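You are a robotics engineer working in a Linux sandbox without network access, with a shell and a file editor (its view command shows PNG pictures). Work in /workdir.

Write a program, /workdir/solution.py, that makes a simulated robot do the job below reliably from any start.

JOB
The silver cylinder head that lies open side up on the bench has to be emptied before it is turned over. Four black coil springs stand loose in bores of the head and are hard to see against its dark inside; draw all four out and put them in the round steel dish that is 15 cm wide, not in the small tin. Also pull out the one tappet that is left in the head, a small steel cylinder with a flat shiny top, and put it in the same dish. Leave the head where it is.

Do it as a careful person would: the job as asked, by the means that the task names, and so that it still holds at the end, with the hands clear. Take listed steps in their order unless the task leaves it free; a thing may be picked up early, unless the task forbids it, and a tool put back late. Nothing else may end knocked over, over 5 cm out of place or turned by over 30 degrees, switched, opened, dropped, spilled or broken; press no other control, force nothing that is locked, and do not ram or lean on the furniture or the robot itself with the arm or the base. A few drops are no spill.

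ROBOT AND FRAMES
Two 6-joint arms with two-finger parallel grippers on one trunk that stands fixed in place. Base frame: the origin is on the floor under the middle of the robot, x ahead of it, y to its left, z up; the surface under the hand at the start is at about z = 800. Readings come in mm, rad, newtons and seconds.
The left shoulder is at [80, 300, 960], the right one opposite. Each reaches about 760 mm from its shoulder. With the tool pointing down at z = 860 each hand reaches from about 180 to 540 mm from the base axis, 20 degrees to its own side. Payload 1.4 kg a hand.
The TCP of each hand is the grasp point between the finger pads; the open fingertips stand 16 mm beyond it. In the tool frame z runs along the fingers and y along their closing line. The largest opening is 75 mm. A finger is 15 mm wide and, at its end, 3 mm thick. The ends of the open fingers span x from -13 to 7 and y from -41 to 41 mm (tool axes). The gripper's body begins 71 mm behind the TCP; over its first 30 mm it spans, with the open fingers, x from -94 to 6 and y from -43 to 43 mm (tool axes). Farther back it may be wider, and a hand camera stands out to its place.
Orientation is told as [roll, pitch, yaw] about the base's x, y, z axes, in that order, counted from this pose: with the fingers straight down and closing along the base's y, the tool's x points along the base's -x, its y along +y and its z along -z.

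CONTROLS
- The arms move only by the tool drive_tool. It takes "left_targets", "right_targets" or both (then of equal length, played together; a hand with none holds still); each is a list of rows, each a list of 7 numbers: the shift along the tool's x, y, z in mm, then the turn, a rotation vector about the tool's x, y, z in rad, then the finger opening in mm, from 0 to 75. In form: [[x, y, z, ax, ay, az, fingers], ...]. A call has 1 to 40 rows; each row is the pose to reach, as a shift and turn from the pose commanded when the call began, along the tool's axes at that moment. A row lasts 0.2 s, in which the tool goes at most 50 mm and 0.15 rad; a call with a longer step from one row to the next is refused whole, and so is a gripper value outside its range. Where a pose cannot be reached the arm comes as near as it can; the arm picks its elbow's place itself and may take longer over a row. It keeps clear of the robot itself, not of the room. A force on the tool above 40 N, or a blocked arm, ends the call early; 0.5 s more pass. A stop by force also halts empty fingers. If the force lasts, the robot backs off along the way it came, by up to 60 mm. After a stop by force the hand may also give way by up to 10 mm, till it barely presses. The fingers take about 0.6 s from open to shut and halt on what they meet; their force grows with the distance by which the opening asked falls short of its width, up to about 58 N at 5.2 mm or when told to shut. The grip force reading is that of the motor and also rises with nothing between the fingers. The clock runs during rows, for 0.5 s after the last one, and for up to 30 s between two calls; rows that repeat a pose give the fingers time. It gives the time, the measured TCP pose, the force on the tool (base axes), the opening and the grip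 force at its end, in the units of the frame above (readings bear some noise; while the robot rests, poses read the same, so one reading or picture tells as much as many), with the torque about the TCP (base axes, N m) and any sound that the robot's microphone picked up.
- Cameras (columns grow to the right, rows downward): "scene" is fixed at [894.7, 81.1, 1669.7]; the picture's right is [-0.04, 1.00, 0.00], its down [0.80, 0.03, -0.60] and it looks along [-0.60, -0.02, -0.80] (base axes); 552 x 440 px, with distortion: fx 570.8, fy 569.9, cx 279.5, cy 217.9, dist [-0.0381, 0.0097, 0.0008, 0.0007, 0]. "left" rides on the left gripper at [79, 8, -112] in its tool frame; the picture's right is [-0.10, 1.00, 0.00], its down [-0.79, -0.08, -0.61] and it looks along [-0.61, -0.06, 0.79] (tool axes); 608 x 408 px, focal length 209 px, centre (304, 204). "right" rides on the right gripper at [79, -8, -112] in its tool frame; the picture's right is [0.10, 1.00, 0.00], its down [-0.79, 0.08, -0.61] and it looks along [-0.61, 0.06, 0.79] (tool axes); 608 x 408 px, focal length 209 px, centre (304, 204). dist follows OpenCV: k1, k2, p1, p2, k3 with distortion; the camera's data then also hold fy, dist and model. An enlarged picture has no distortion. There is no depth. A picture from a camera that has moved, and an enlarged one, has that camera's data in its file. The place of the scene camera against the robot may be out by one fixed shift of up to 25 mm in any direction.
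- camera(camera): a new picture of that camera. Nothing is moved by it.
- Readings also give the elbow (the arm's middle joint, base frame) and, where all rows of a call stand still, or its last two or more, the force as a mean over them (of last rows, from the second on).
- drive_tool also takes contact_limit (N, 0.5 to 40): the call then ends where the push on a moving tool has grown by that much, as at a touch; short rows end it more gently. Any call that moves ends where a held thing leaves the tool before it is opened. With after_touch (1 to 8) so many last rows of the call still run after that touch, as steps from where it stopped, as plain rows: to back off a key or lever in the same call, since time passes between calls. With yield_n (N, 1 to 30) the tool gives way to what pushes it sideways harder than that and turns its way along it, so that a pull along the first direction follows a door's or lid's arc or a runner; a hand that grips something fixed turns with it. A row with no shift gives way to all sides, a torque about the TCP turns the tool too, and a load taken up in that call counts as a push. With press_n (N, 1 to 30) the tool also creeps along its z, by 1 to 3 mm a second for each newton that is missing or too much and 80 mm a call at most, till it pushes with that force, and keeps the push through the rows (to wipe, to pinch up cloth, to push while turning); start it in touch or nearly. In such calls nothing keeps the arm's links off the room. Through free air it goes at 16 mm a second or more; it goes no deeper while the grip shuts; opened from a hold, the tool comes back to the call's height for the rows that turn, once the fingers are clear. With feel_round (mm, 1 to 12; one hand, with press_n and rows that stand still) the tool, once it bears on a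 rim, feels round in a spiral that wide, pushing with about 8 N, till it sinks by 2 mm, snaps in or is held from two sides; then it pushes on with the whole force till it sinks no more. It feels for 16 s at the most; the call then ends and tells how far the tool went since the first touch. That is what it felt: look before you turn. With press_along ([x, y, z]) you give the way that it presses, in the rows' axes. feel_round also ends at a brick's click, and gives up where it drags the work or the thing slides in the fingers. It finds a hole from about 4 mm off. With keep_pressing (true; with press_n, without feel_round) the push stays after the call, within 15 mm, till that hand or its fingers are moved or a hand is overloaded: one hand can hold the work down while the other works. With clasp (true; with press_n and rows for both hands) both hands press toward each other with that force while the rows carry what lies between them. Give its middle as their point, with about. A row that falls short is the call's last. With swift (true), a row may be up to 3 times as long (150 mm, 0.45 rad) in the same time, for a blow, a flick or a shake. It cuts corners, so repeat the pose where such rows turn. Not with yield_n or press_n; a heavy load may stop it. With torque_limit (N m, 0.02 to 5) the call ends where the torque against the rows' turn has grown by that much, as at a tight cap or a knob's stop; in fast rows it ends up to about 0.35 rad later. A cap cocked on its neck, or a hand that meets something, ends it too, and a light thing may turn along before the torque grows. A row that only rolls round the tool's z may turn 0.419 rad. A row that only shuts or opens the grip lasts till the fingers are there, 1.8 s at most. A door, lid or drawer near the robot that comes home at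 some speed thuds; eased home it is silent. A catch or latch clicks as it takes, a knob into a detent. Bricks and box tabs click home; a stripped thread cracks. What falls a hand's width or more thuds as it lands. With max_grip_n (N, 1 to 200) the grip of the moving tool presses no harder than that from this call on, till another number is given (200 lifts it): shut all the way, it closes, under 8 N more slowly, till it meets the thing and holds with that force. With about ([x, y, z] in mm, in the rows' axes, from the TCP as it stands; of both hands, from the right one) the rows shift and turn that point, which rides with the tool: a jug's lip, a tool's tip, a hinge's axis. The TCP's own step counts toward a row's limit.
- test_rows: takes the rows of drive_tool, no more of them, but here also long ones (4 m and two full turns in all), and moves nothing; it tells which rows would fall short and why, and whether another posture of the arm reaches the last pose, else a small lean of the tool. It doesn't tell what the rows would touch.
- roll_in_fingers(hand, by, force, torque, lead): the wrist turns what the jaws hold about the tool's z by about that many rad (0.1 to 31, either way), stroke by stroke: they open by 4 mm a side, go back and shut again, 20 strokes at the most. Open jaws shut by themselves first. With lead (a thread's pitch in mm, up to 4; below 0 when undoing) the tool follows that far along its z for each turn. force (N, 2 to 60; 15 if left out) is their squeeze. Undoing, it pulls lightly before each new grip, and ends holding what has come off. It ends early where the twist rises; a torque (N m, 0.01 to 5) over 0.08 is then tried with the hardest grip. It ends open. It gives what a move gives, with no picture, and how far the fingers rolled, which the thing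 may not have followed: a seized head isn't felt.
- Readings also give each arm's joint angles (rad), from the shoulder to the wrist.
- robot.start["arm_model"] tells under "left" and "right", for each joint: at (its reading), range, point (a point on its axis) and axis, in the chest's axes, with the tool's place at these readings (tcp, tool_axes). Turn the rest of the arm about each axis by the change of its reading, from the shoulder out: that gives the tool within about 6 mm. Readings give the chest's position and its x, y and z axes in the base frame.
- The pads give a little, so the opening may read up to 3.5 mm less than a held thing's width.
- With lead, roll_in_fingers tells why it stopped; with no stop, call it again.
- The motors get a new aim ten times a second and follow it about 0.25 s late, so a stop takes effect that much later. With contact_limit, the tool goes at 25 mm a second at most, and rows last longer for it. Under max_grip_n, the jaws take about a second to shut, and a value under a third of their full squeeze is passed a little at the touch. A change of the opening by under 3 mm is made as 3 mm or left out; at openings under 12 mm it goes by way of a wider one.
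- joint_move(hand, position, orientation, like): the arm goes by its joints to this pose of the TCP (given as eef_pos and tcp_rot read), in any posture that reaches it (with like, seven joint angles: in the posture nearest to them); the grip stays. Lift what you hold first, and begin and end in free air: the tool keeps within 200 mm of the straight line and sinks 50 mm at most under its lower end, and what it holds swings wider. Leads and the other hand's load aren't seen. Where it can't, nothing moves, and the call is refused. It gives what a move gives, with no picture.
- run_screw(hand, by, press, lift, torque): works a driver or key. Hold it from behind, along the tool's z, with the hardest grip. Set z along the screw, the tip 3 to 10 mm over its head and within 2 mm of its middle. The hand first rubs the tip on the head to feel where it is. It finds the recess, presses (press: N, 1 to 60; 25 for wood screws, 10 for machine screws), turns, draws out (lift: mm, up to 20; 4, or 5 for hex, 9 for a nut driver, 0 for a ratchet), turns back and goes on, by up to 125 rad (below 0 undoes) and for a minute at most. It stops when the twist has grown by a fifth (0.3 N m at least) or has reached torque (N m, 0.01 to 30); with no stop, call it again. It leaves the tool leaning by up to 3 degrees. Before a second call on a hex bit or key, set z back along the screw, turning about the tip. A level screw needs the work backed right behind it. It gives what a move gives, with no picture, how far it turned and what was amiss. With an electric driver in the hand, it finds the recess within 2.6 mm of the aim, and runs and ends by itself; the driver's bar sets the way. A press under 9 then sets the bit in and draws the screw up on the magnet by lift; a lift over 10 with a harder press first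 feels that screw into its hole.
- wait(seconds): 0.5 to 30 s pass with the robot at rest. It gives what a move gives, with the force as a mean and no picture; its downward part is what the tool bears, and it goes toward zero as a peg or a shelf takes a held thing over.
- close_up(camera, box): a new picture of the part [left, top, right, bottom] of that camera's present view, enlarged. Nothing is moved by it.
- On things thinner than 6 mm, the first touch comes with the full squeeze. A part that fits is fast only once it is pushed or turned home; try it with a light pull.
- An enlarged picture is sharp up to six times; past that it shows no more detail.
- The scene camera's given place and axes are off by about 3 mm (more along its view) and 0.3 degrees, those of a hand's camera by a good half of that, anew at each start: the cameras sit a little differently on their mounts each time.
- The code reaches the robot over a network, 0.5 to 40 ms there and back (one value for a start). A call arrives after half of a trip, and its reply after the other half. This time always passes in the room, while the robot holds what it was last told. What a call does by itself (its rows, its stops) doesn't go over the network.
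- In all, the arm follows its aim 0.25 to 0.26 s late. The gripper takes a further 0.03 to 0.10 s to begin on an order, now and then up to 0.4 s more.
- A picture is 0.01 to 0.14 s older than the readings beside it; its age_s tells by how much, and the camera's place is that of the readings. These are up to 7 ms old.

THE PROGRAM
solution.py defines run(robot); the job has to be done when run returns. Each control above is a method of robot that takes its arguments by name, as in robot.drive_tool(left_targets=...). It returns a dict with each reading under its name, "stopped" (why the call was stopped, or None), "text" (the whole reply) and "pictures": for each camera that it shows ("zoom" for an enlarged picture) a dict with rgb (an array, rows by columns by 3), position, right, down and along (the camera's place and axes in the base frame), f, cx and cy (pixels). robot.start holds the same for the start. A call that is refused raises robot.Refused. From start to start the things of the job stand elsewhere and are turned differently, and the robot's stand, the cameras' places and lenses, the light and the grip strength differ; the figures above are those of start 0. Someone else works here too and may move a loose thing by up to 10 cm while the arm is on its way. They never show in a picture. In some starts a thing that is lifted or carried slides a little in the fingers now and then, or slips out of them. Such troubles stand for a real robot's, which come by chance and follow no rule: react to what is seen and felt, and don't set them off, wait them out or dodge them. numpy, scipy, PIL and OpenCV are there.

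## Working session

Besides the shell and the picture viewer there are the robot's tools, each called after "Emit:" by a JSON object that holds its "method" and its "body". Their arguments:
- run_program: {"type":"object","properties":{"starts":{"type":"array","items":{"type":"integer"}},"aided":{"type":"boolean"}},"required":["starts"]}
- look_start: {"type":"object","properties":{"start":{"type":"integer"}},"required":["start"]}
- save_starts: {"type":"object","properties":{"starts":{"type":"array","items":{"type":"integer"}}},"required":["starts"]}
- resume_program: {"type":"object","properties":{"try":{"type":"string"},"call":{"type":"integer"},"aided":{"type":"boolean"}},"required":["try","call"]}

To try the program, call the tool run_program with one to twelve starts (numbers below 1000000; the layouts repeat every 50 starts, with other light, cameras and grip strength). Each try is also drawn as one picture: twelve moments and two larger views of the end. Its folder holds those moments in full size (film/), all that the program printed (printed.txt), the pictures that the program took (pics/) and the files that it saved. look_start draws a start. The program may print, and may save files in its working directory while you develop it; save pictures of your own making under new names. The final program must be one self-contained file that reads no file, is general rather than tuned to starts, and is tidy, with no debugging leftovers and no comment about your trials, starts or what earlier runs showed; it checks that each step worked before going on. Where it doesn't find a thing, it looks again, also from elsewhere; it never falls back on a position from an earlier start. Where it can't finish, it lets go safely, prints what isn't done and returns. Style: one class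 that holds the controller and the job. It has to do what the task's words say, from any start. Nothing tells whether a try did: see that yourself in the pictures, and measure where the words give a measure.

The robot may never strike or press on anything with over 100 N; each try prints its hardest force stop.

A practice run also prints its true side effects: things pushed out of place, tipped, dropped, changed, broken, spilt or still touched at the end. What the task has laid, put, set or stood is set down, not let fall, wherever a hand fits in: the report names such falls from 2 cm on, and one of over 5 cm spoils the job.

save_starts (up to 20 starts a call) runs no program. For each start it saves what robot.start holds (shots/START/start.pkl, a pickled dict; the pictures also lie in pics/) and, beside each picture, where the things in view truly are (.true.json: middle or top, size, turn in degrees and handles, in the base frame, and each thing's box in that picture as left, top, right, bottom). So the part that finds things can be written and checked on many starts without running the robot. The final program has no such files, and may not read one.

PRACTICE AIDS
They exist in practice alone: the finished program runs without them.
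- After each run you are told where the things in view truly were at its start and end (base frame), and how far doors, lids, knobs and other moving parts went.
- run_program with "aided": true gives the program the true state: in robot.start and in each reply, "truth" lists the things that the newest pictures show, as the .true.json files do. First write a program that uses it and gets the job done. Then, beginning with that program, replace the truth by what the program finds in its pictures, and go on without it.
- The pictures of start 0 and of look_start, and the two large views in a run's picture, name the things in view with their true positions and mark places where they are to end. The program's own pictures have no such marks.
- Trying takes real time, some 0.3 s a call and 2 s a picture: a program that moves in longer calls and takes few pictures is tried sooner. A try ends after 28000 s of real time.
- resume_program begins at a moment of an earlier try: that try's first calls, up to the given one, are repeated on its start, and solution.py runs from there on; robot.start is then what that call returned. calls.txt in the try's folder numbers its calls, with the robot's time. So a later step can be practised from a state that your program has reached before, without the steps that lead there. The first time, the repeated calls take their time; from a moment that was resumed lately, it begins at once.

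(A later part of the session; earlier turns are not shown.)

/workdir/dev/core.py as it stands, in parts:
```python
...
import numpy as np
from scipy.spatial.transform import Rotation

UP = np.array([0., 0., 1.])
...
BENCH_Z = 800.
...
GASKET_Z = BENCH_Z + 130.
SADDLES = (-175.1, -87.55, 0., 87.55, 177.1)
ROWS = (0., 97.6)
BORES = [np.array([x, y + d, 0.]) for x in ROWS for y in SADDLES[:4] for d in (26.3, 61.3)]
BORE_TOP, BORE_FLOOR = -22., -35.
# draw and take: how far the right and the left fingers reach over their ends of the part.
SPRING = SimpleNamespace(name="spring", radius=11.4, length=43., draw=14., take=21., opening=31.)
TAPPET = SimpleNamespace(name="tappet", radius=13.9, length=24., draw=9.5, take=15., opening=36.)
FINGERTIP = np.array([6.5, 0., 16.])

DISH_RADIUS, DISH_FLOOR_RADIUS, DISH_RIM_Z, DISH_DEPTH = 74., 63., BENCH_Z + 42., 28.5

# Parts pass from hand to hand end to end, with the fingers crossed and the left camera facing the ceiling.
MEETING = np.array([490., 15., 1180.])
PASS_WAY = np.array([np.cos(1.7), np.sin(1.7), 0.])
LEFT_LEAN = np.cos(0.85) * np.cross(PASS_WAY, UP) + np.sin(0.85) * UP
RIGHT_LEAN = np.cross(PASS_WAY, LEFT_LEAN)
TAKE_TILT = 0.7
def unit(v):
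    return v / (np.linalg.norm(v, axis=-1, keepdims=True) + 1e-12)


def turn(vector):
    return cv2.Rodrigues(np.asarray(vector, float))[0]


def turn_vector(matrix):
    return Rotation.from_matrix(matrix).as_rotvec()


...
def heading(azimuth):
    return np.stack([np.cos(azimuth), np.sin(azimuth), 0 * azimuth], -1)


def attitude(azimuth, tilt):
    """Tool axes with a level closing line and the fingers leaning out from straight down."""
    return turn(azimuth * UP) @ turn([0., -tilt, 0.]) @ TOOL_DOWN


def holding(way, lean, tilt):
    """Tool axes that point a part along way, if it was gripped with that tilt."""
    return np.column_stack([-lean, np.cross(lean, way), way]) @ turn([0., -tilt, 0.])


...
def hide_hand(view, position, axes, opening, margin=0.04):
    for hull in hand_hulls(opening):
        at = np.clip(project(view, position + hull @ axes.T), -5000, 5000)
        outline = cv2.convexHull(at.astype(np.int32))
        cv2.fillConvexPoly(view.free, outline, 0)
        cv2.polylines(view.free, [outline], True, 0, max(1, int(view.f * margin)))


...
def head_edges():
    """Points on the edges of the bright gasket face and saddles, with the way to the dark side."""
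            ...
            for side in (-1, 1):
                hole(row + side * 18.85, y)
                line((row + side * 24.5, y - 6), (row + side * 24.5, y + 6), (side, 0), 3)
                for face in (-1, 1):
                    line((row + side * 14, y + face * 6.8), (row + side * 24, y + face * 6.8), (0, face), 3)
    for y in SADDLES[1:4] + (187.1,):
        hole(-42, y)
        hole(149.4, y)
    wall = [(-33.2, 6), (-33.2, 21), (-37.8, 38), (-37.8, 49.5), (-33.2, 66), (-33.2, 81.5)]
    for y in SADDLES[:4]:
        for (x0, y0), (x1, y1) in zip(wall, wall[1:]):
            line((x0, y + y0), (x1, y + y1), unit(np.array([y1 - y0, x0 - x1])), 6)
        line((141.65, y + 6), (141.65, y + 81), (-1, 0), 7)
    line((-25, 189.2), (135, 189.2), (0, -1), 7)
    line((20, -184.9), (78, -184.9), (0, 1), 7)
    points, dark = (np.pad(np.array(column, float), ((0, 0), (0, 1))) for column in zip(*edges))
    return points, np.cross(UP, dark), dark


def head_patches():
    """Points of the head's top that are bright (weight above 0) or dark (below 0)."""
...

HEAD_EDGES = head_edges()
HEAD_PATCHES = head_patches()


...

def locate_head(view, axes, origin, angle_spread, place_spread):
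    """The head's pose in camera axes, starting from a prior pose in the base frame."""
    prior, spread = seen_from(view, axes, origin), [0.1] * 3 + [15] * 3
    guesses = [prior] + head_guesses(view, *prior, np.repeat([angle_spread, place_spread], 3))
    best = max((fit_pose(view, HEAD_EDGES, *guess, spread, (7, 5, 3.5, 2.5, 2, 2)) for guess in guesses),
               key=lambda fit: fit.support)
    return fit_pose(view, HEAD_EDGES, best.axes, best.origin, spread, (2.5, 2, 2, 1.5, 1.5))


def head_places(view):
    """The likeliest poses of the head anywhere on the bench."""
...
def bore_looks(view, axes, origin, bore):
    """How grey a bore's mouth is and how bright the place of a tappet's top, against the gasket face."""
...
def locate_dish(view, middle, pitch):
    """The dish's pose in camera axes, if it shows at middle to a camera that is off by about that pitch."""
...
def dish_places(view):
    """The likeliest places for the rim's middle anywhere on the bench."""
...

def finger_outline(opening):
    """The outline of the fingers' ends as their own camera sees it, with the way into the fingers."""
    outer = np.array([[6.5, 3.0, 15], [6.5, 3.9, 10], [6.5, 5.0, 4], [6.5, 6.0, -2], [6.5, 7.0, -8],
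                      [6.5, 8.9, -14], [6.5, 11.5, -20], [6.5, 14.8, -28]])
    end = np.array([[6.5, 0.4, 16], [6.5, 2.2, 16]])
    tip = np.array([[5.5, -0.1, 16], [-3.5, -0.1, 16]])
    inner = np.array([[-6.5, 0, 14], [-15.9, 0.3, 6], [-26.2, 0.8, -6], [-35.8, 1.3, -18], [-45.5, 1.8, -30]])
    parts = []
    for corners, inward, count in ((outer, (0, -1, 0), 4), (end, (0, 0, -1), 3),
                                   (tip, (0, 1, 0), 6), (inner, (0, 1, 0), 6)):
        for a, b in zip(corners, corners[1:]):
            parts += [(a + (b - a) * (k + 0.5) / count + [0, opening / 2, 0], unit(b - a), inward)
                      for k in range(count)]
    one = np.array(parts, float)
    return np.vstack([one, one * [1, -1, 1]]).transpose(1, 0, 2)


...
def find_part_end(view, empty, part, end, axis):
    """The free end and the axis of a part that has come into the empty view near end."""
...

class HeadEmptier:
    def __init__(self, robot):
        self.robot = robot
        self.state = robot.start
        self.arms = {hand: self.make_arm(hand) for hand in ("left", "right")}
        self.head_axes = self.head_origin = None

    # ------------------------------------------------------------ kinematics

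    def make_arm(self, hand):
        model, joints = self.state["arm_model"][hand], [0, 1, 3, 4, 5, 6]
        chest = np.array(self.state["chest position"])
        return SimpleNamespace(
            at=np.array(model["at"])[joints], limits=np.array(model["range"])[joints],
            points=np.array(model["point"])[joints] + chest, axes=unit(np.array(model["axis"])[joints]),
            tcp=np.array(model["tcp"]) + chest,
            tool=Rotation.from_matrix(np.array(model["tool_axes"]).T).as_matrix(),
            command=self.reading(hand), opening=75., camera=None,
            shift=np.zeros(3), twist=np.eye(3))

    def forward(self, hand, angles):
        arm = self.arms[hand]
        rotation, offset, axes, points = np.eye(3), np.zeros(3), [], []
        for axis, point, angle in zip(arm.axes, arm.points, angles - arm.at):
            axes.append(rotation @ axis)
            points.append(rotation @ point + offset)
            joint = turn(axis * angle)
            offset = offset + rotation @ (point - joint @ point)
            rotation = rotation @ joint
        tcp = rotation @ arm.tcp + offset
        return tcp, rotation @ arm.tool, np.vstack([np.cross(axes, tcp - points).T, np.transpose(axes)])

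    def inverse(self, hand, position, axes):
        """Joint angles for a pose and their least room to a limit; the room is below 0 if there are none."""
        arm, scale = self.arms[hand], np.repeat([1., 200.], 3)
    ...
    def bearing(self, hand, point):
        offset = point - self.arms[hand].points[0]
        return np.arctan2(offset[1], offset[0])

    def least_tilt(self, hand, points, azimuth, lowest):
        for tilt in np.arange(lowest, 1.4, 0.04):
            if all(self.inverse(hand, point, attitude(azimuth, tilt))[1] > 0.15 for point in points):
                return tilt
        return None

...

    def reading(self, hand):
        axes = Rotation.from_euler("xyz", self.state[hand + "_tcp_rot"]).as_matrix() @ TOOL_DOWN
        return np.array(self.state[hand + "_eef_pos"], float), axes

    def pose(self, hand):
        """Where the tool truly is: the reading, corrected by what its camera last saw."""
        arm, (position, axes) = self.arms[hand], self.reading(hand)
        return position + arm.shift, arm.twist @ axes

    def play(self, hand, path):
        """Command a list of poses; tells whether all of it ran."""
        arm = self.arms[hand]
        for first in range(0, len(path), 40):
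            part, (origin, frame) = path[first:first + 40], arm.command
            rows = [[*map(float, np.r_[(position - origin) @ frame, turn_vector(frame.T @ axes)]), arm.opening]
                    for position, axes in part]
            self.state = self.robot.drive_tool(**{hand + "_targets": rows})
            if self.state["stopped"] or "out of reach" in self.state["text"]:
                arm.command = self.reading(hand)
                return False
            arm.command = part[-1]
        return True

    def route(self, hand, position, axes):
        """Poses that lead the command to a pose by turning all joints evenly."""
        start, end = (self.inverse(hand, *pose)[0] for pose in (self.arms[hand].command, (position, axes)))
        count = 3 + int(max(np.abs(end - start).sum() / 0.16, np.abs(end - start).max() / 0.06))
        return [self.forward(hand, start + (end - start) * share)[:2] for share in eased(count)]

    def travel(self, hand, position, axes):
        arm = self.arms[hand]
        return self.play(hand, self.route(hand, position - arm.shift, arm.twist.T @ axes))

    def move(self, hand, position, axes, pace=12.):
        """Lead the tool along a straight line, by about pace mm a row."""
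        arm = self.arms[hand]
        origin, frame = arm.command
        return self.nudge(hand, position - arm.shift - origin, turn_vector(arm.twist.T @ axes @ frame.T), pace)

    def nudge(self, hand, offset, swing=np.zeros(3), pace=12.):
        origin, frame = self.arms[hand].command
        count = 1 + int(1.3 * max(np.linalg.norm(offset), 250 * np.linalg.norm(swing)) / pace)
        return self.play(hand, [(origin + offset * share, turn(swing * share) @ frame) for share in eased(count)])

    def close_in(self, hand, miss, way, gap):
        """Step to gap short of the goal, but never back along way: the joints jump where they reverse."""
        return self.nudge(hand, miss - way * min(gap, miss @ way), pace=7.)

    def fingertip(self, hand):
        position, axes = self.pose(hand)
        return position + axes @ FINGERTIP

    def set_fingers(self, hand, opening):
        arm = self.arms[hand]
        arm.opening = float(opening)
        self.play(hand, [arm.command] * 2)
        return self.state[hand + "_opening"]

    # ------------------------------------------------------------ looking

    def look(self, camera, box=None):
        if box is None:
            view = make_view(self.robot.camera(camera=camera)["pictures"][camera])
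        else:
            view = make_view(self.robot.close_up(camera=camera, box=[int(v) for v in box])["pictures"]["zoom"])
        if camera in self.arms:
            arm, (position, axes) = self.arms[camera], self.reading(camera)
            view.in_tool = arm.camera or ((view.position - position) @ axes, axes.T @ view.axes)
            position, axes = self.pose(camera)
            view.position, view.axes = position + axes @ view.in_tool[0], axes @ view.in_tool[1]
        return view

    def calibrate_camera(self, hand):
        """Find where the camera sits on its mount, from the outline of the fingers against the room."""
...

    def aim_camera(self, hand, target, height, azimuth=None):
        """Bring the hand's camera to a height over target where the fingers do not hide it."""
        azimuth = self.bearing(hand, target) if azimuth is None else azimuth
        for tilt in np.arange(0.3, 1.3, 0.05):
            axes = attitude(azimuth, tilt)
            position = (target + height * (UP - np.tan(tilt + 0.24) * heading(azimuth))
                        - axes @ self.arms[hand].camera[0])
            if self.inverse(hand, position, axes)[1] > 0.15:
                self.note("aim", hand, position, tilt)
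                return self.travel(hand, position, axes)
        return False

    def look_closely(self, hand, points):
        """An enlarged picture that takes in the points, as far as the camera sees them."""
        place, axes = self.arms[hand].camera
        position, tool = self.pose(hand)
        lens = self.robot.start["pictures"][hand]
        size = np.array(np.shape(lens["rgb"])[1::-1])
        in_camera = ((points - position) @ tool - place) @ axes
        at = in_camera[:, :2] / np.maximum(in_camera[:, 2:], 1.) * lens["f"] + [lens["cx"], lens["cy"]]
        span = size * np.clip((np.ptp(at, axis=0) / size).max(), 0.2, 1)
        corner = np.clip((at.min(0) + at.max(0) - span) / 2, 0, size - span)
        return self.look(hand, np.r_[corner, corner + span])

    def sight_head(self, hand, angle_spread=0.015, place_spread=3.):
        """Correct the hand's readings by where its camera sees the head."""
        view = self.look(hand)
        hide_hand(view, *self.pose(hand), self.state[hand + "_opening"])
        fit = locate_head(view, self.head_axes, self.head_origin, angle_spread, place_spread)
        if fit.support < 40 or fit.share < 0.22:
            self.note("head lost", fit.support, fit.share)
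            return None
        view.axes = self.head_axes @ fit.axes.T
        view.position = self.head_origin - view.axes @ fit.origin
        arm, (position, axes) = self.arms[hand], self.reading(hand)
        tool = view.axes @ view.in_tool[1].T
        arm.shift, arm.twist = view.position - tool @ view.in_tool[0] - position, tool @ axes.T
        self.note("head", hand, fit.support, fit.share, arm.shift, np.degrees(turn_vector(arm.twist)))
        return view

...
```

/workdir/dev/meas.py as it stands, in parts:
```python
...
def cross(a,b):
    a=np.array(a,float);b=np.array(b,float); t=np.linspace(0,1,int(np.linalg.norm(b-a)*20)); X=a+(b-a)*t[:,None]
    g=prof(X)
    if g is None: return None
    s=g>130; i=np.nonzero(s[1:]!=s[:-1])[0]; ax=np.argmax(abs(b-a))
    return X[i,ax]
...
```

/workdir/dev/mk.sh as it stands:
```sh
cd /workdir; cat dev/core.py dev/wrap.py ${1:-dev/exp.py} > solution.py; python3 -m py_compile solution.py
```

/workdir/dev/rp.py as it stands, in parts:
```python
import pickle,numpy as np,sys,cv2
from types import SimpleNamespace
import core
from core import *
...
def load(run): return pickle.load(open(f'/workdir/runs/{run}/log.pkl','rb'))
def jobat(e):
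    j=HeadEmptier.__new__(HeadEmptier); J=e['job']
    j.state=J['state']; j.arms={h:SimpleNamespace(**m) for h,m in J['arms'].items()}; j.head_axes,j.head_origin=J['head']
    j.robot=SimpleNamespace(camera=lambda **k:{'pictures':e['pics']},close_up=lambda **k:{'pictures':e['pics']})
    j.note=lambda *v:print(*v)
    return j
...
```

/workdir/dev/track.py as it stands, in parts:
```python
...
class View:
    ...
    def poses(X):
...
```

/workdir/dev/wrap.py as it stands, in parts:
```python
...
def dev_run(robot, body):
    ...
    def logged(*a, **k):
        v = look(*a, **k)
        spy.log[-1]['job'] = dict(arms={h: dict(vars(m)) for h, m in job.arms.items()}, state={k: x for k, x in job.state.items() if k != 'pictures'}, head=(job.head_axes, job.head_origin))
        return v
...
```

View /workdir/dev/v.png

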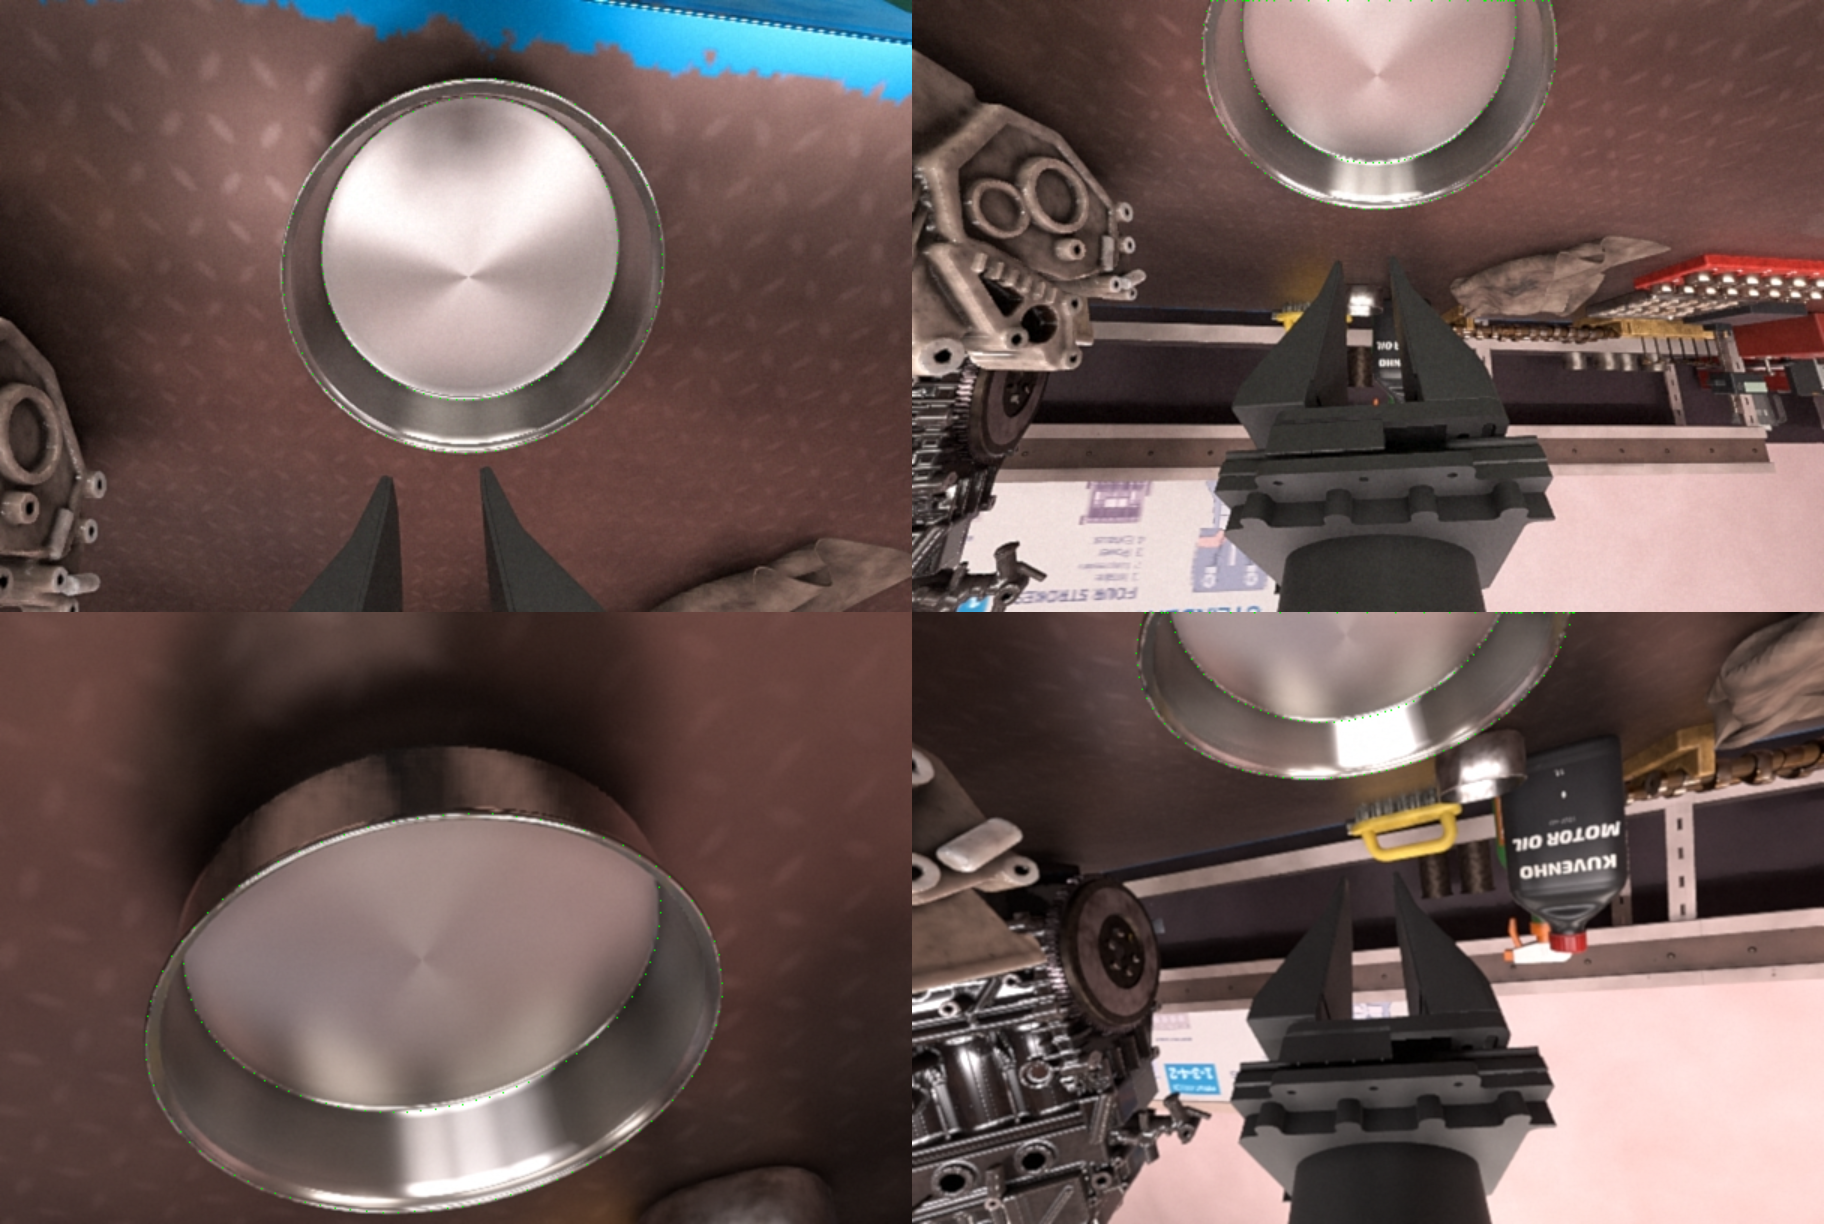

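```bash
cd /workdir/dev; cat ../runs/01[012]*/notes.txt | grep " head right" | awk '{print $6}' | sort -n | head -8 | tr '\n' ' '; cp core.py core_v1.py; python3 - <<'E'
s=open('core.py').read()
s=s.replace('74., 63., BENCH_Z','74., 62., BENCH_Z')
s=s.replace('''SPRING = SimpleNamespace(name="spring", radius=11.4, length=43., draw=14., take=21., opening=31.)
TAPPET = SimpleNamespace(name="tappet", radius=13.9, length=24., draw=9.5, take=15., opening=36.)
''','''SPRING = SimpleNamespace(name="spring", count=4, radius=11.4, length=43., draw=14., take=21., opening=31.)
TAPPET = SimpleNamespace(name="tappet", count=1, radius=13.9, length=24., draw=9.5, take=15., opening=35.)
''')
s=s.replace('''BENCH_Z + 42., 28.5
''','''BENCH_Z + 42., 28.5
# Where the parts are stood in the dish, in their order: away from the shoulder and across.
SPOTS = ((31., -21.), (31., 21.), (-2., -37.), (-2., 37.), (-22., 0.))
''')
s=s.replace('''HEAD_EDGES = head_edges()
HEAD_PATCHES = head_patches()
''','''def head_posts():
    """Upright posts (x, y, top, radius) that stand for the head's rim, saddles and plug tubes."""
    rim = [(x, y, 0, 6.5) for x in (-39.7, 148.2) for y in np.arange(-190, 196, 4)]
    rim += [(x, y, 0, 6.5) for y in (-191.4, 195.7) for x in np.arange(-38, 148, 4)]
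    saddles = [(row + x, y + d, -np.sqrt(max(12.5 ** 2 - (abs(x) + 3) ** 2, 0)), 3)
               for row in ROWS for y in SADDLES for x in np.linspace(-21.5, 21.5, 15) for d in (-3.8, 3.8)]
    return np.array(rim + saddles + [(48.4, y, 0, 14.7) for y in (-131, -43.7, 43.7, 131)])


HEAD_EDGES, HEAD_PATCHES, HEAD_POSTS = head_edges(), head_patches(), head_posts()
''')
s=s.replace('''def finger_outline(opening):''','''def finger_points(opening):
    """Points on both faces of both fingers, in tool axes."""
    z = np.arange(16, -31, -2.)
    back = np.interp(z, [-30, -18, -6, 6, 14, 16], [-45.5, -35.8, -26.2, -15.9, -6.5, -4.5])
    thickness = np.interp(z, [-28, -20, -8, 4, 16], [14.8, 11.5, 7, 5, 3])
    return np.vstack([np.column_stack([x, side * (opening / 2 + face), z])
                      for x in np.linspace(back, 6.5, 6) for side in (-1, 1) for face in (0 * z, thickness)])


def clearance(points, posts):
    """How far the points stay from the posts when they are lowered to their places."""
    gaps = cdist(points[:, :2], posts[:, :2]) - posts[:, 3]
    return np.maximum(gaps, points[:, 2:] - posts[:, 2]).min(initial=np.inf)


def finger_outline(opening):''')
s=s.replace('from scipy.spatial.transform','from scipy.spatial.distance import cdist\nfrom scipy.spatial.transform')
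a=s.index('class HeadEmptier:')
s=s[:a]+'''class HeadEmptier:
    """The right hand draws the parts out of the head; the left takes them over and stands them in the dish."""

    def __init__(self, robot):
        self.robot = robot
        self.state = robot.start
        self.arms = {hand: self.make_arm(hand) for hand in ("left", "right")}
        self.head_axes = self.head_origin = self.dish = None
        self.bore_grey, self.bore_shine = np.ones(len(BORES)), np.zeros(len(BORES))
        self.failed_grasps = []
        self.due = [SPRING] * SPRING.count + [TAPPET] * TAPPET.count
        self.spots = list(SPOTS)

    # ------------------------------------------------------------ kinematics

    def make_arm(self, hand):
        model, joints = self.state["arm_model"][hand], [0, 1, 3, 4, 5, 6]
        chest = np.array(self.state["chest position"])
        return SimpleNamespace(
            at=np.array(model["at"])[joints], limits=np.array(model["range"])[joints],
            points=np.array(model["point"])[joints] + chest, axes=unit(np.array(model["axis"])[joints]),
            tcp=np.array(model["tcp"]) + chest,
            tool=Rotation.from_matrix(np.array(model["tool_axes"]).T).as_matrix(),
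            command=self.reading(hand), opening=75., load=None, camera=None,
            shift=np.zeros(3), twist=np.eye(3))

'''+s[s.index('    def forward(self'):s.index('    def least_tilt')]+'''    def reaches(self, hand, axes, *positions):
        arm = self.arms[hand]
        return all(self.inverse(hand, position - arm.shift, arm.twist.T @ axes)[1] > 0.15 for position in positions)

    # ------------------------------------------------------------ motion

'''+s[s.index('    def reading(self'):s.index('    def play(self')]+'''    def play(self, hand, path, **options):
        """Command a list of poses, and make sure that nothing was hit or lost on the way."""
        arm = self.arms[hand]
        for first in range(0, len(path), 40):
            poses, (origin, frame) = path[first:first + 40], arm.command
            rows = [[*map(float, np.r_[(position - origin) @ frame, turn_vector(frame.T @ axes)]), arm.opening]
                    for position, axes in poses]
            self.state = self.robot.drive_tool(**{hand + "_targets": rows}, **options)
            cut_short = self.state["stopped"] or "out of reach" in self.state["text"]
            arm.command = self.reading(hand) if cut_short else poses[-1]
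            self.check_loads()
            if self.state["stopped"] and not options:
                raise RuntimeError(f"the {hand} hand was stopped: {self.state['stopped']}")
            if cut_short:
                return

    def check_loads(self):
        for hand, arm in self.arms.items():
            if arm.load and self.state[hand + "_opening"] < arm.load.part.radius:
                part, arm.load = arm.load.part, None
                raise RuntimeError(f"a {part.name} slipped out of the {hand} hand")

'''+s[s.index('    def route(self'):s.index('    # ------------------------------------------------------------ looking')].replace('return self.play(','self.play(').replace('return self.nudge(','self.nudge(')+'''    def grip(self, hand, part):
        """Shut the fingers; tells whether something as wide as the part is between them."""
        return -4.5 < self.set_fingers(hand, 0) - 2 * part.radius < 3

    def release(self, hand):
        arm = self.arms[hand]
        part, arm.load = arm.load.part, None
        self.set_fingers(hand, 2 * part.radius + 12)

'''+s[s.index('    # ------------------------------------------------------------ looking'):s.index('    def aim_camera')]+'''    def aim_camera(self, hand, target, height, swing=1.):
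        """Bring the hand's camera to a height over target where the fingers do not hide it."""
        azimuth = swing * self.bearing(hand, target)
        for tilt in np.arange(0.3, 1.3, 0.05):
            axes = attitude(azimuth, tilt)
            position = (target + height * (UP - np.tan(tilt + 0.24) * heading(azimuth))
                        - axes @ self.arms[hand].camera[0])
            if self.reaches(hand, axes, position):
                self.travel(hand, position, axes)
                return

'''+s[s.index('    def look_closely'):s.index('    def sight_head')]+'''    def anchor(self, hand, fit, height):
        """The pose of a level thing of known height; it corrects the readings of the hand that saw it."""
        arm, (position, axes) = self.arms[hand], self.reading(hand)
        camera = axes @ arm.camera[1]
        arm.twist = turn(np.cross(camera @ fit.axes[:, 2], UP))
        origin = position + arm.twist @ (axes @ arm.camera[0] + camera @ fit.origin)
        arm.shift = (height - origin[2]) * UP
        self.note("anchor", hand, fit.support, fit.share, origin, np.degrees(turn_vector(arm.twist)))
        return arm.twist @ camera @ fit.axes, origin + arm.shift

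    def on_head(self, points):
        return self.head_origin + points @ self.head_axes.T

    def sight_head(self, slack=None):
        """Find the head within about slack of where it was last seen, or anywhere in the picture."""
        view = self.look("right")
        places = [(self.head_axes, self.head_origin)] if slack else head_places(view)
        fit = max((locate_head(view, *place, slack or 10.) for place in places), key=lambda fit: fit.support)
        if fit.support < 40 or fit.share < (0.33 if slack else 0.42):
            self.note("no head", fit.support, fit.share)
            return False
        self.head_axes, self.head_origin = self.anchor("right", fit, GASKET_Z)
        return True

    def find_head(self):
        for x, y in ((560, -180), (470, -200), (680, -150), (560, 0), (560, -380)):
            self.aim_camera("right", np.array([x, y, GASKET_Z]), 260, 0.5)
            if self.sight_head():
                return
        raise RuntimeError("the cylinder head is not to be seen")

    def survey(self, side):
        """Look into the bores in one half of the head."""
        middle = np.array([48., 88. * side, -10.])
        self.aim_camera("right", self.on_head(middle), 190, 0.5)
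        if not self.sight_head(10.):
            self.head_origin = None
            raise RuntimeError("the cylinder head is not where it was")
        corners = np.array([[x, y, 0] for x in (-85, 85) for y in (-95, 95)])
        view = self.look_closely("right", self.on_head(middle + corners))
        for index, bore in enumerate(BORES):
            if bore[1] * side > 0:
                looks = bore_looks(view, self.head_axes, self.head_origin, bore)
                if np.isfinite(looks).all():
                    self.bore_grey[index], self.bore_shine[index] = looks
        self.note("bores", (100 * self.bore_grey).round(), (100 * self.bore_shine).round())

    def contents(self):
        """The part in each bore that holds one: an empty bore is grey, a spring dark, a tappet's top bright."""
        return {index: TAPPET if shine > 0.42 else SPRING
                for index, (grey, shine) in enumerate(zip(self.bore_grey, self.bore_shine))
                if shine > 0.42 or grey < 0.17}

    def sight_dish(self):
        view = self.look("left")
        places = list(dish_places(view)) + ([] if self.dish is None else [self.dish])
        fit = max((locate_dish(view, place, pitch) for place in places for pitch in (-0.1, -0.05, 0., 0.05, 0.1)),
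                  key=lambda fit: fit.support)
        if fit.support < 35 or fit.share < 0.38:
            self.note("no dish", fit.support, fit.share)
            return False
        self.dish = self.anchor("left", fit, DISH_RIM_Z)[1]
        return True

    def find_dish(self):
        for x, y in ((520, 240), (680, 240), (420, 330), (620, 420), (560, 80)):
            self.aim_camera("left", np.array([x, y, DISH_RIM_Z]), 320)
            if self.sight_dish():
                return
        raise RuntimeError("the dish is not to be seen")

    def look_into_dish(self):
        self.aim_camera("left", self.dish, 215)
        if not self.sight_dish():
            self.find_dish()
            self.aim_camera("left", self.dish, 215)
            self.sight_dish()
        return self.look_closely("left", self.dish + 100 * heading(np.arange(12) * np.pi / 6))

    def note(self, *values):
        pass

    # ------------------------------------------------------------ drawing a part out

    def plan_grasp(self, part, index):
        """The fingertip's goal and the tool's axes, in the head's frame, that leave the most room."""
        others = [(*BORES[k][:2], BORE_FLOOR + other.length, other.radius)
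                  for k, other in self.contents().items() if k != index]
        posts = np.vstack([HEAD_POSTS, *others])
        near = posts[np.linalg.norm(posts[:, :2] - BORES[index][:2], axis=1) < 80]
        fingers, camera = finger_points(part.opening) - FINGERTIP, self.arms["right"].camera[0] - FINGERTIP
        ahead = self.head_axes.T @ heading(self.bearing("right", self.on_head(BORES[index])))
        grasps = []
        for swing in np.arange(-1.3, 1.31, 0.05):
            azimuth = np.arctan2(ahead[1], ahead[0]) + swing
            goal = BORES[index] + (BORE_FLOOR + part.length - part.draw) * UP - 1.7 * heading(azimuth)
            for tilt in np.arange(0.45, 1.11, 0.05):
                axes = attitude(azimuth, tilt)
                room = min(clearance(goal + fingers @ axes.T, near), clearance(goal + [axes @ camera], posts) - 15)
                doubt = sum(np.linalg.norm(axes - failed) < 0.2 for k, failed in self.failed_grasps if k == index)
                grasps.append((min(room, 3.) - tilt - 0.8 * abs(swing) - 0.7 * doubt, goal, axes, room, azimuth, tilt))
        for _, goal, axes, room, azimuth, tilt in sorted(grasps, key=lambda grasp: -grasp[0]):
            position = self.on_head(goal - axes @ FINGERTIP)
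            if room > 0 and self.reaches("right", self.head_axes @ axes, position, position + 55 * UP):
                self.note("grasp", index, room, azimuth, tilt)
                return goal, axes
        raise RuntimeError(f"a {part.name} is out of the fingers' reach")

    def reach_into_bore(self, part, goal, axes):
        """Bring the open fingers down round the part; tells whether they got deep enough."""
        def miss():
            return self.on_head(goal) - self.fingertip("right")

        def sight(slack):
            if not self.sight_head(slack):
                raise RuntimeError("the cylinder head is not where it was")

        clear = max(BORE_FLOOR + part.length, 0) + 5 - goal[2]
        over = goal - axes @ FINGERTIP + clear * UP
        self.arms["right"].opening = part.opening
        self.travel("right", self.on_head(over + 55 * UP - 10 * np.cross(axes[:, 1], UP)), self.head_axes @ axes)
        sight(5.)
        self.move("right", self.on_head(over + 32 * UP), self.head_axes @ axes)
        for gap in (18, 12, 8, 5, 3):
            self.close_in("right", miss(), -UP, clear + gap)
            if gap > 10:
                sight(3.)
            self.note("hover", -miss(), clear)
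            if gap < 15 and np.linalg.norm(miss()[:2]) < 1.3:
                break
        for gap in (clear, 9, 3, 0):
            self.close_in("right", miss() * [0.6, 0.8, 1], -UP, gap)
            self.note("down", -miss(), self.state["right_ft_force"])
        if -miss()[2] > 2.5:
            self.close_in("right", miss() * UP, -UP, 0)
            self.note("down", -miss(), self.state["right_ft_force"])
        return -miss()[2] < 0.45 * part.draw

    def draw_out(self, part, index):
        goal, axes = self.plan_grasp(part, index)
        if not (self.reach_into_bore(part, goal, axes) and self.grip("right", part)):
            self.failed_grasps.append((index, axes))
            self.set_fingers("right", part.opening)
            raise RuntimeError(f"the fingers did not get hold of a {part.name}")
        position, axes = self.pose("right")
        self.note("grip", self.state["right_opening"], self.fingertip("right") - self.on_head(goal))
        self.arms["right"].load = SimpleNamespace(
            part=part, end=(self.on_head(BORES[index] + BORE_FLOOR * UP) - position) @ axes, way=-UP @ axes,
            source=(position, axes))
        self.nudge("right", 55 * UP, pace=8.)

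    def pick(self):
        """Draw out the next part that is due; tells whether the head still held one."""
        if self.head_origin is None:
            self.find_head()
        for side in (1, -1):
            self.survey(side)
            found = [index for index, part in self.contents().items()
                     if part is self.due[0] and BORES[index][1] * side > 0]
            if found:
                self.draw_out(self.due[0], max(found, key=lambda index: BORES[index][1]))
                return True
        return False

    # ------------------------------------------------------------ passing it on

    def hand_over(self):
        left, right = self.arms["left"], self.arms["right"]
        held, part = right.load, right.load.part
        giving = holding(PASS_WAY, RIGHT_LEAN, np.arctan2(-held.way[0], held.way[2]) * -1)
        taking = holding(-PASS_WAY, LEFT_LEAN, TAKE_TILT)
        way = unit(PASS_WAY + 0.7 * LEFT_LEAN)
        self.travel("right", MEETING - 120 * way - giving @ held.end, giving)
        left.opening = 70.
        self.travel("left", MEETING - part.take * PASS_WAY + LEFT_LEAN - taking @ FINGERTIP, taking)
        box = (184, 50, 424, 211)
        empty = self.look("left", box)
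        axes = self.pose("left")[1] @ taking.T
        goal = self.fingertip("left") + axes @ (part.take * PASS_WAY - LEFT_LEAN)
        self.move("right", goal - 30 * way - axes @ giving @ held.end, axes @ giving, 20.)
        for step, gap in enumerate((14, 5) + (0,) * 10):
            position, frame = self.pose("right")
            found = find_part_end(self.look("left", box), empty, part, position + frame @ held.end, -frame @ held.way)
            self.note("offer", found and (found[0] - position) @ frame - held.end, found and found[1] @ frame,
                      found and (found[0] - goal) @ axes @ np.column_stack([PASS_WAY, LEFT_LEAN, RIGHT_LEAN]))
            if found:
                held.end = (found[0] - position) @ frame
            miss = goal - position - frame @ held.end
            if found and np.linalg.norm(miss) < 2.5 + 0.3 * step:
                if self.grip("left", part):
                    break
                self.set_fingers("left", 70)
            self.close_in("right", miss, way, gap)
        else:
            self.nudge("right", -70 * PASS_WAY)
            raise RuntimeError(f"the left hand could not take the {part.name} over")
        self.note("take", self.state["left_opening"], self.state["right_opening"])
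        left.load, right.load = SimpleNamespace(part=part), None
        self.set_fingers("right", 2 * part.radius + 22)
        self.nudge("right", -70 * PASS_WAY)

    # ------------------------------------------------------------ setting it down

    def plan_setting(self, part):
        """The fingertip's goal, as an offset from the dish, and the tool's axes for the next spot."""
        azimuth = self.bearing("left", self.dish)
        distance = np.linalg.norm((self.dish - self.arms["left"].points[0])[:2])
        outward, across = self.spots[0]
        goal = ((outward - np.clip(distance - 660, 0, 14)) * heading(azimuth) + across * heading(azimuth + np.pi / 2)
                + (part.length - part.take - DISH_DEPTH - 1) * UP)
        for tilt in np.arange(TAKE_TILT, 1.25, 0.03):
            axes = attitude(azimuth, tilt)
            position = self.dish + goal - axes @ FINGERTIP
            if self.reaches("left", axes, position, position + 60 * UP):
                self.note("spot", self.dish + goal, tilt)
                return goal, axes
        raise RuntimeError("the dish is out of reach")

    def set_down(self):
        part = self.arms["left"].load.part
        self.look_into_dish()
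        goal, axes = self.plan_setting(part)
        seen_at = self.dish
        self.travel("left", self.dish + goal + 75 * UP - axes @ FINGERTIP, axes)
        if not self.sight_dish() or np.linalg.norm(self.dish - seen_at) > 20:
            raise RuntimeError("the dish is not where it was")
        for gap in (30, 8, 0):
            self.close_in("left", self.dish + goal - self.fingertip("left"), -UP, gap)
            self.note("lower", self.fingertip("left") - self.dish - goal, self.state["left_ft_force"])
        self.release("left")
        self.due.remove(part)
        self.spots.pop(0)
        self.nudge("left", 60 * UP, pace=10.)
        self.look_into_dish()

    # ------------------------------------------------------------ the job

    def advance(self):
        if self.arms["left"].load:
            self.set_down()
        elif self.arms["right"].load:
            self.hand_over()
        elif not self.pick():
            raise RuntimeError(f"no {self.due[0].name} is to be seen")

    def back_off(self):
        for hand in ("right", "left"):
            rise = GASKET_Z + 70 - self.fingertip(hand)[2]
            if rise > 10:
                self.nudge(hand, min(rise, 80) * UP, pace=10.)

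    def run(self):
        for hand in ("right", "left"):
            self.nudge(hand, np.array([-20., 0., 90.]), pace=25.)
            self.calibrate_camera(hand)
        self.find_dish()
        setbacks = 0
        while self.due and setbacks < 4:
            try:
                self.advance()
            except RuntimeError as trouble:
                print(trouble)
                self.note("TROUBLE", trouble)
                setbacks += 1
                if "slipped" in str(trouble):
                    self.look("scene")
                    self.look("left")
                    self.look("right")
                    return
                self.back_off()
        self.survey(1)
        self.survey(-1)
        print("left:", [part.name for part in self.due], self.contents())


def run(robot):
    HeadEmptier(robot).run()
'''
s=s.replace('''def locate_head(view, axes, origin, angle_spread, place_spread):
    """The head's pose in camera axes, starting from a prior pose in the base frame."""''','''def locate_head(view, axes, origin, slack):
    """The head's pose in camera axes, if it is within about slack of a pose in the base frame."""''').replace('np.repeat([angle_spread, place_spread], 3)','np.repeat([slack / 200, slack], 3)')
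s=s.replace('''            view.position, view.axes = position + axes @ view.in_tool[0], axes @ view.in_tool[1]
''','''            view.position, view.axes = position + axes @ view.in_tool[0], axes @ view.in_tool[1]
            if arm.camera:
                hide_hand(view, position, axes, self.state[camera + "_opening"])
''')
s=s.replace('np.arctan2(-held.way[0], held.way[2]) * -1','np.arctan2(held.way[0], held.way[2])')
open('core.py','w').write(s)
E
sed -i 's/head=(job.head_axes, job.head_origin))/head=(job.head_axes, job.head_origin), dish=job.dish)/' wrap.py
sed -i "s/j.head_axes,j.head_origin=J\['head'\]/j.head_axes,j.head_origin=J['head']; j.dish=J.get('dish')/" rp.py
cat > exp.py <<'E'
def run(robot): dev_run(robot, lambda j: j.run())
E
bash mk.sh; cat > tg.py <<'E'
from rp import *
import time
r=SimpleNamespace(start=pickle.load(open('../shots/0/start.pkl','rb'))); j=HeadEmptier(r)
j.arms['right'].camera=(np.array([79,-8,-112.]),np.eye(3)); out=[]
j.note=lambda *v:out.append('%d: %.1f az%.2f t%.2f'%v[1:])
A=attitude(0.3,0.6); w=-UP@A; print(np.arctan2(w[0],w[2]))
for hx in(483,533,583):
  for hy in(-120,-170,-220,-270):
    j.head_axes=np.eye(3); j.head_origin=np.array([hx,hy,930.]); j.bore_grey[:]=1; j.bore_grey[3:7]=0; j.bore_shine[7]=1; out.clear(); t=time.time()
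    for k in(6,5,4,3,7):
        j.plan_grasp(TAPPET if k==7 else SPRING,k); j.bore_grey[k]=1
    print(hx,hy,' | '.join(out),'%.1fs'%(time.time()-t))
E
python3 tg.py
```

```text
0.28 0.32 0.36 0.36 0.36 0.36 0.37 0.38 0.6
483 -120 6: 3.4 az1.01 t0.50 | 5: 3.0 az1.12 t0.45 | 4: 3.0 az0.90 t0.45 | 3: 3.0 az0.65 t0.80 | 7: 3.3 az1.26 t0.60 2.6s
483 -170 6: 3.0 az0.92 t0.45 | 5: 3.1 az1.13 t0.45 | 4: 3.0 az0.90 t0.45 | 3: 3.0 az0.64 t0.85 | 7: 3.0 az1.28 t0.55 1.7s
483 -220 6: 3.0 az0.93 t0.45 | 5: 3.1 az1.12 t0.45 | 4: 3.0 az0.90 t0.45 | 3: 3.2 az1.13 t0.45 | 7: 3.1 az1.40 t0.45 1.7s
483 -270 6: 3.0 az0.93 t0.45 | 5: 3.7 az1.16 t0.45 | 4: 3.0 az0.93 t0.45 | 3: 3.0 az-0.94 t0.45 | 7: 3.2 az1.40 t0.45 1.7s
533 -120 6: 3.0 az1.06 t0.65 | 5: 3.0 az0.97 t0.60 | 4: 3.0 az1.01 t0.55 | 3: 3.0 az0.66 t0.80 | 7: 1.7 az1.36 t0.80 3.4s
533 -170 6: 3.6 az1.08 t0.60 | 5: 3.0 az0.98 t0.60 | 4: 3.0 az0.92 t0.45 | 3: 3.0 az0.67 t0.80 | 7: 2.9 az1.38 t0.75 2.9s
533 -220 6: 3.1 az0.99 t0.50 | 5: 3.0 az1.09 t0.50 | 4: 3.0 az0.92 t0.45 | 3: 3.0 az0.66 t0.80 | 7: 3.1 az1.25 t0.60 2.5s
533 -270 6: 3.0 az0.90 t0.45 | 5: 3.0 az1.09 t0.50 | 4: 3.0 az0.92 t0.45 | 3: 3.0 az-0.89 t0.45 | 7: 3.5 az1.31 t0.55 2.4s
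583 -120 6: 2.5 az0.31 t0.75 | 5: 2.7 az1.13 t0.80 | 4: 2.5 az0.38 t0.65 | 3: 3.0 az0.64 t0.85 | 7: 0.5 az0.46 t0.80 8.6s
583 -170 6: 2.5 az0.39 t0.70 | 5: 3.1 az1.10 t0.75 | 4: 2.5 az0.24 t0.60 | 3: 3.1 az0.65 t0.85 | 7: 0.7 az0.64 t0.70 5.7s
583 -220 6: 2.5 az0.36 t0.60 | 5: 3.4 az1.06 t0.70 | 4: 2.5 az0.25 t0.60 | 3: 3.0 az0.80 t0.70 | 7: 0.9 az0.81 t0.70 4.5s
583 -270 6: 2.5 az0.27 t0.60 | 5: 3.3 az0.97 t0.65 | 4: 2.4 az0.21 t0.55 | 3: 2.5 az-0.24 t0.60 | 7: 1.4 az1.18 t0.75 3.4s
```

```bash
cd /workdir/dev; python3 - <<'E'
s=open('core.py').read()
s=s.replace('''    rim = [(x, y, 0, 6.5) for x in (-39.7, 148.2) for y in np.arange(-190, 196, 4)]
''','''    rim = [(x, y, 0, 6.5) for y in np.arange(-190, 196, 4)
           for x in (np.interp(y % SADDLES[3], *np.transpose(SCALLOP)[::-1]) - 6.5, 148.2)]
''')
s=s.replace('''    wall = [(-33.2, 6), (-33.2, 21), (-37.8, 38), (-37.8, 49.5), (-33.2, 66), (-33.2, 81.5)]
''','').replace('zip(wall, wall[1:])','zip(SCALLOP, SCALLOP[1:])')
s=s.replace('''ROWS = (0., 97.6)
''','''ROWS = (0., 97.6)
SCALLOP = ((-33.2, 6), (-33.2, 21), (-37.8, 38), (-37.8, 49.5), (-33.2, 66), (-33.2, 81.5))
''')
open('core.py','w').write(s)
E
cat > tg2.py <<'E'
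from rp import *
np.set_printoptions(precision=2)
r=SimpleNamespace(start=pickle.load(open('../shots/0/start.pkl','rb'))); j=HeadEmptier(r)
cam=np.array([79,-8,-112.])-FINGERTIP
AZ=(.5,.65,.8,.9,1.,1.1,1.2,1.3,1.4)
print(AZ)
for op,draw,back in((35,9.5,1.7),(34,8.5,2.5)):
  print(op,draw,back)
  for t in(.5,.6,.7,.8,.9):
    row=[]
    for az in AZ:
        A=attitude(az,t); g=BORES[7]+(-11-draw)*UP-back*heading(az)
        row.append('%4.1f/%3.0f'%(clearance(g+(finger_points(op)-FINGERTIP)@A.T,HEAD_POSTS),clearance(g+[A@cam],HEAD_POSTS)))
    print(t,' '.join(row))
for hx,hy in((583,-120),(583,-170),(533,-120)):
  print(hx,hy)
  for t in(.7,.75,.8,.9):
    row=[]
    for az in AZ[3:]:
        A=attitude(az,t); g=np.array([hx,hy,930])+BORES[7]+(-20.5)*UP-A@FINGERTIP
        row.append('%5.2f/%5.2f'%(j.inverse('right',g,A)[1],j.inverse('right',g+50*UP,A)[1]))
    print(t,' '.join(row),j.inverse('right',g+50*UP,A)[0])
E
python3 tg2.py
```

```text
(0.5, 0.65, 0.8, 0.9, 1.0, 1.1, 1.2, 1.3, 1.4)
35 9.5 1.7
0.5 -0.9/ 61 -1.0/ 57 -1.0/ 57 -1.2/ 57 -1.0/ 57  0.1/ 57  1.2/ 57  2.2/ 57  4.2/ 57
0.6 -0.6/ 67 -0.0/ 52 -0.3/ 44  0.1/ 44  0.4/ 44  1.5/ 44  3.0/ 44  4.4/ 44  6.1/ 44
0.7  0.3/ 72  0.6/ 56  0.8/ 41  1.3/ 31  2.1/ 31  2.7/ 31  4.0/ 31  5.4/ 31  6.0/ 31
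0.8  0.4/ 75  0.3/ 59 -0.1/ 44  0.4/ 33  0.6/ 23  1.8/ 17  3.2/ 17  3.7/ 17  4.6/ 17
0.9 -1.4/ 77 -1.9/ 62 -1.9/ 46 -1.3/ 35 -0.6/ 25  0.6/ 13  1.3/  2  2.0/  2  3.1/  2
34 8.5 2.5
0.5 -0.2/ 62 -0.1/ 58 -0.2/ 58 -0.2/ 58  0.0/ 58  0.9/ 58  2.1/ 58  3.2/ 58  5.1/ 58
0.6  0.4/ 68  0.9/ 53  0.6/ 45  1.0/ 45  1.4/ 45  2.5/ 45  4.0/ 45  5.3/ 45  7.0/ 45
0.7  1.1/ 73  1.1/ 57  1.7/ 41  1.9/ 32  2.8/ 32  3.4/ 32  4.8/ 32  5.6/ 32  6.5/ 32
0.8  1.2/ 76  0.0/ 60  0.2/ 44  0.8/ 34  1.4/ 24  2.5/ 18  3.5/ 18  4.2/ 18  5.6/ 18
0.9 -0.9/ 78 -1.7/ 62 -1.0/ 46 -0.9/ 36  0.3/ 26  1.1/ 14  1.6/  3  2.9/  3  3.6/  3
583 -120
0.7  0.03/-1.00 -0.19/-1.00 -1.00/-1.00 -1.00/-1.00 -1.00/-1.00 -1.00/-1.00 [ 0.46  1.57  0.3   1.74  1.03 -0.8 ]
0.75  0.26/-1.00  0.17/-1.00  0.02/-1.00 -1.00/-1.00 -1.00/-1.00 -1.00/-1.00 [ 0.45  1.54  0.3   1.74  0.99 -0.79]
0.8  0.42/ 0.14  0.35/ 0.00  0.24/-1.00  0.08/-1.00 -1.00/-1.00 -1.00/-1.00 [ 0.43  1.49  0.3   1.74  0.94 -0.77]
0.9  0.66/ 0.48  0.60/ 0.40  0.51/ 0.29  0.40/ 0.13  0.24/-1.00 -0.07/-1.00 [ 0.41  1.24  0.3   1.36  0.86 -0.75]
583 -170
0.7  0.37/ 0.01  0.29/-1.00  0.17/-1.00 -0.02/-1.00 -1.00/-1.00 -1.00/-1.00 [ 0.38  1.49  0.3   1.74  0.99 -0.89]
0.75  0.50/ 0.25  0.43/ 0.14  0.34/-0.06  0.20/-1.00 -0.04/-1.00 -1.00/-1.00 [ 0.36  1.46  0.3   1.74  0.95 -0.88]
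0.8  0.62/ 0.41  0.55/ 0.32  0.46/ 0.20  0.34/-0.02  0.17/-1.00 -1.00/-1.00 [ 0.35  1.43  0.3   1.74  0.9  -0.87]
0.9  0.81/ 0.65  0.75/ 0.58  0.67/ 0.48  0.56/ 0.35  0.42/ 0.15  0.22/-1.00 [ 0.32  1.19  0.3   1.28  0.81 -0.85]
533 -120
0.7  0.59/ 0.36  0.55/ 0.30  0.49/ 0.22  0.41/ 0.09  0.31/-1.00  0.16/-1.00 [ 0.5   1.21  0.3   1.53  1.04 -0.76]
0.75  0.70/ 0.50  0.66/ 0.45  0.60/ 0.38  0.53/ 0.28  0.43/ 0.13  0.30/-1.00 [ 0.49  1.09  0.3   1.26  1.   -0.76]
0.8  0.80/ 0.62  0.76/ 0.58  0.70/ 0.51  0.63/ 0.42  0.54/ 0.30  0.42/ 0.12 [ 0.47  0.93  0.62  1.04  0.96 -0.75]
0.9  0.97/ 0.83  0.93/ 0.78  0.88/ 0.72  0.80/ 0.64  0.72/ 0.54  0.60/ 0.40 [ 0.45  0.8   0.9   0.81  0.88 -0.72]
```

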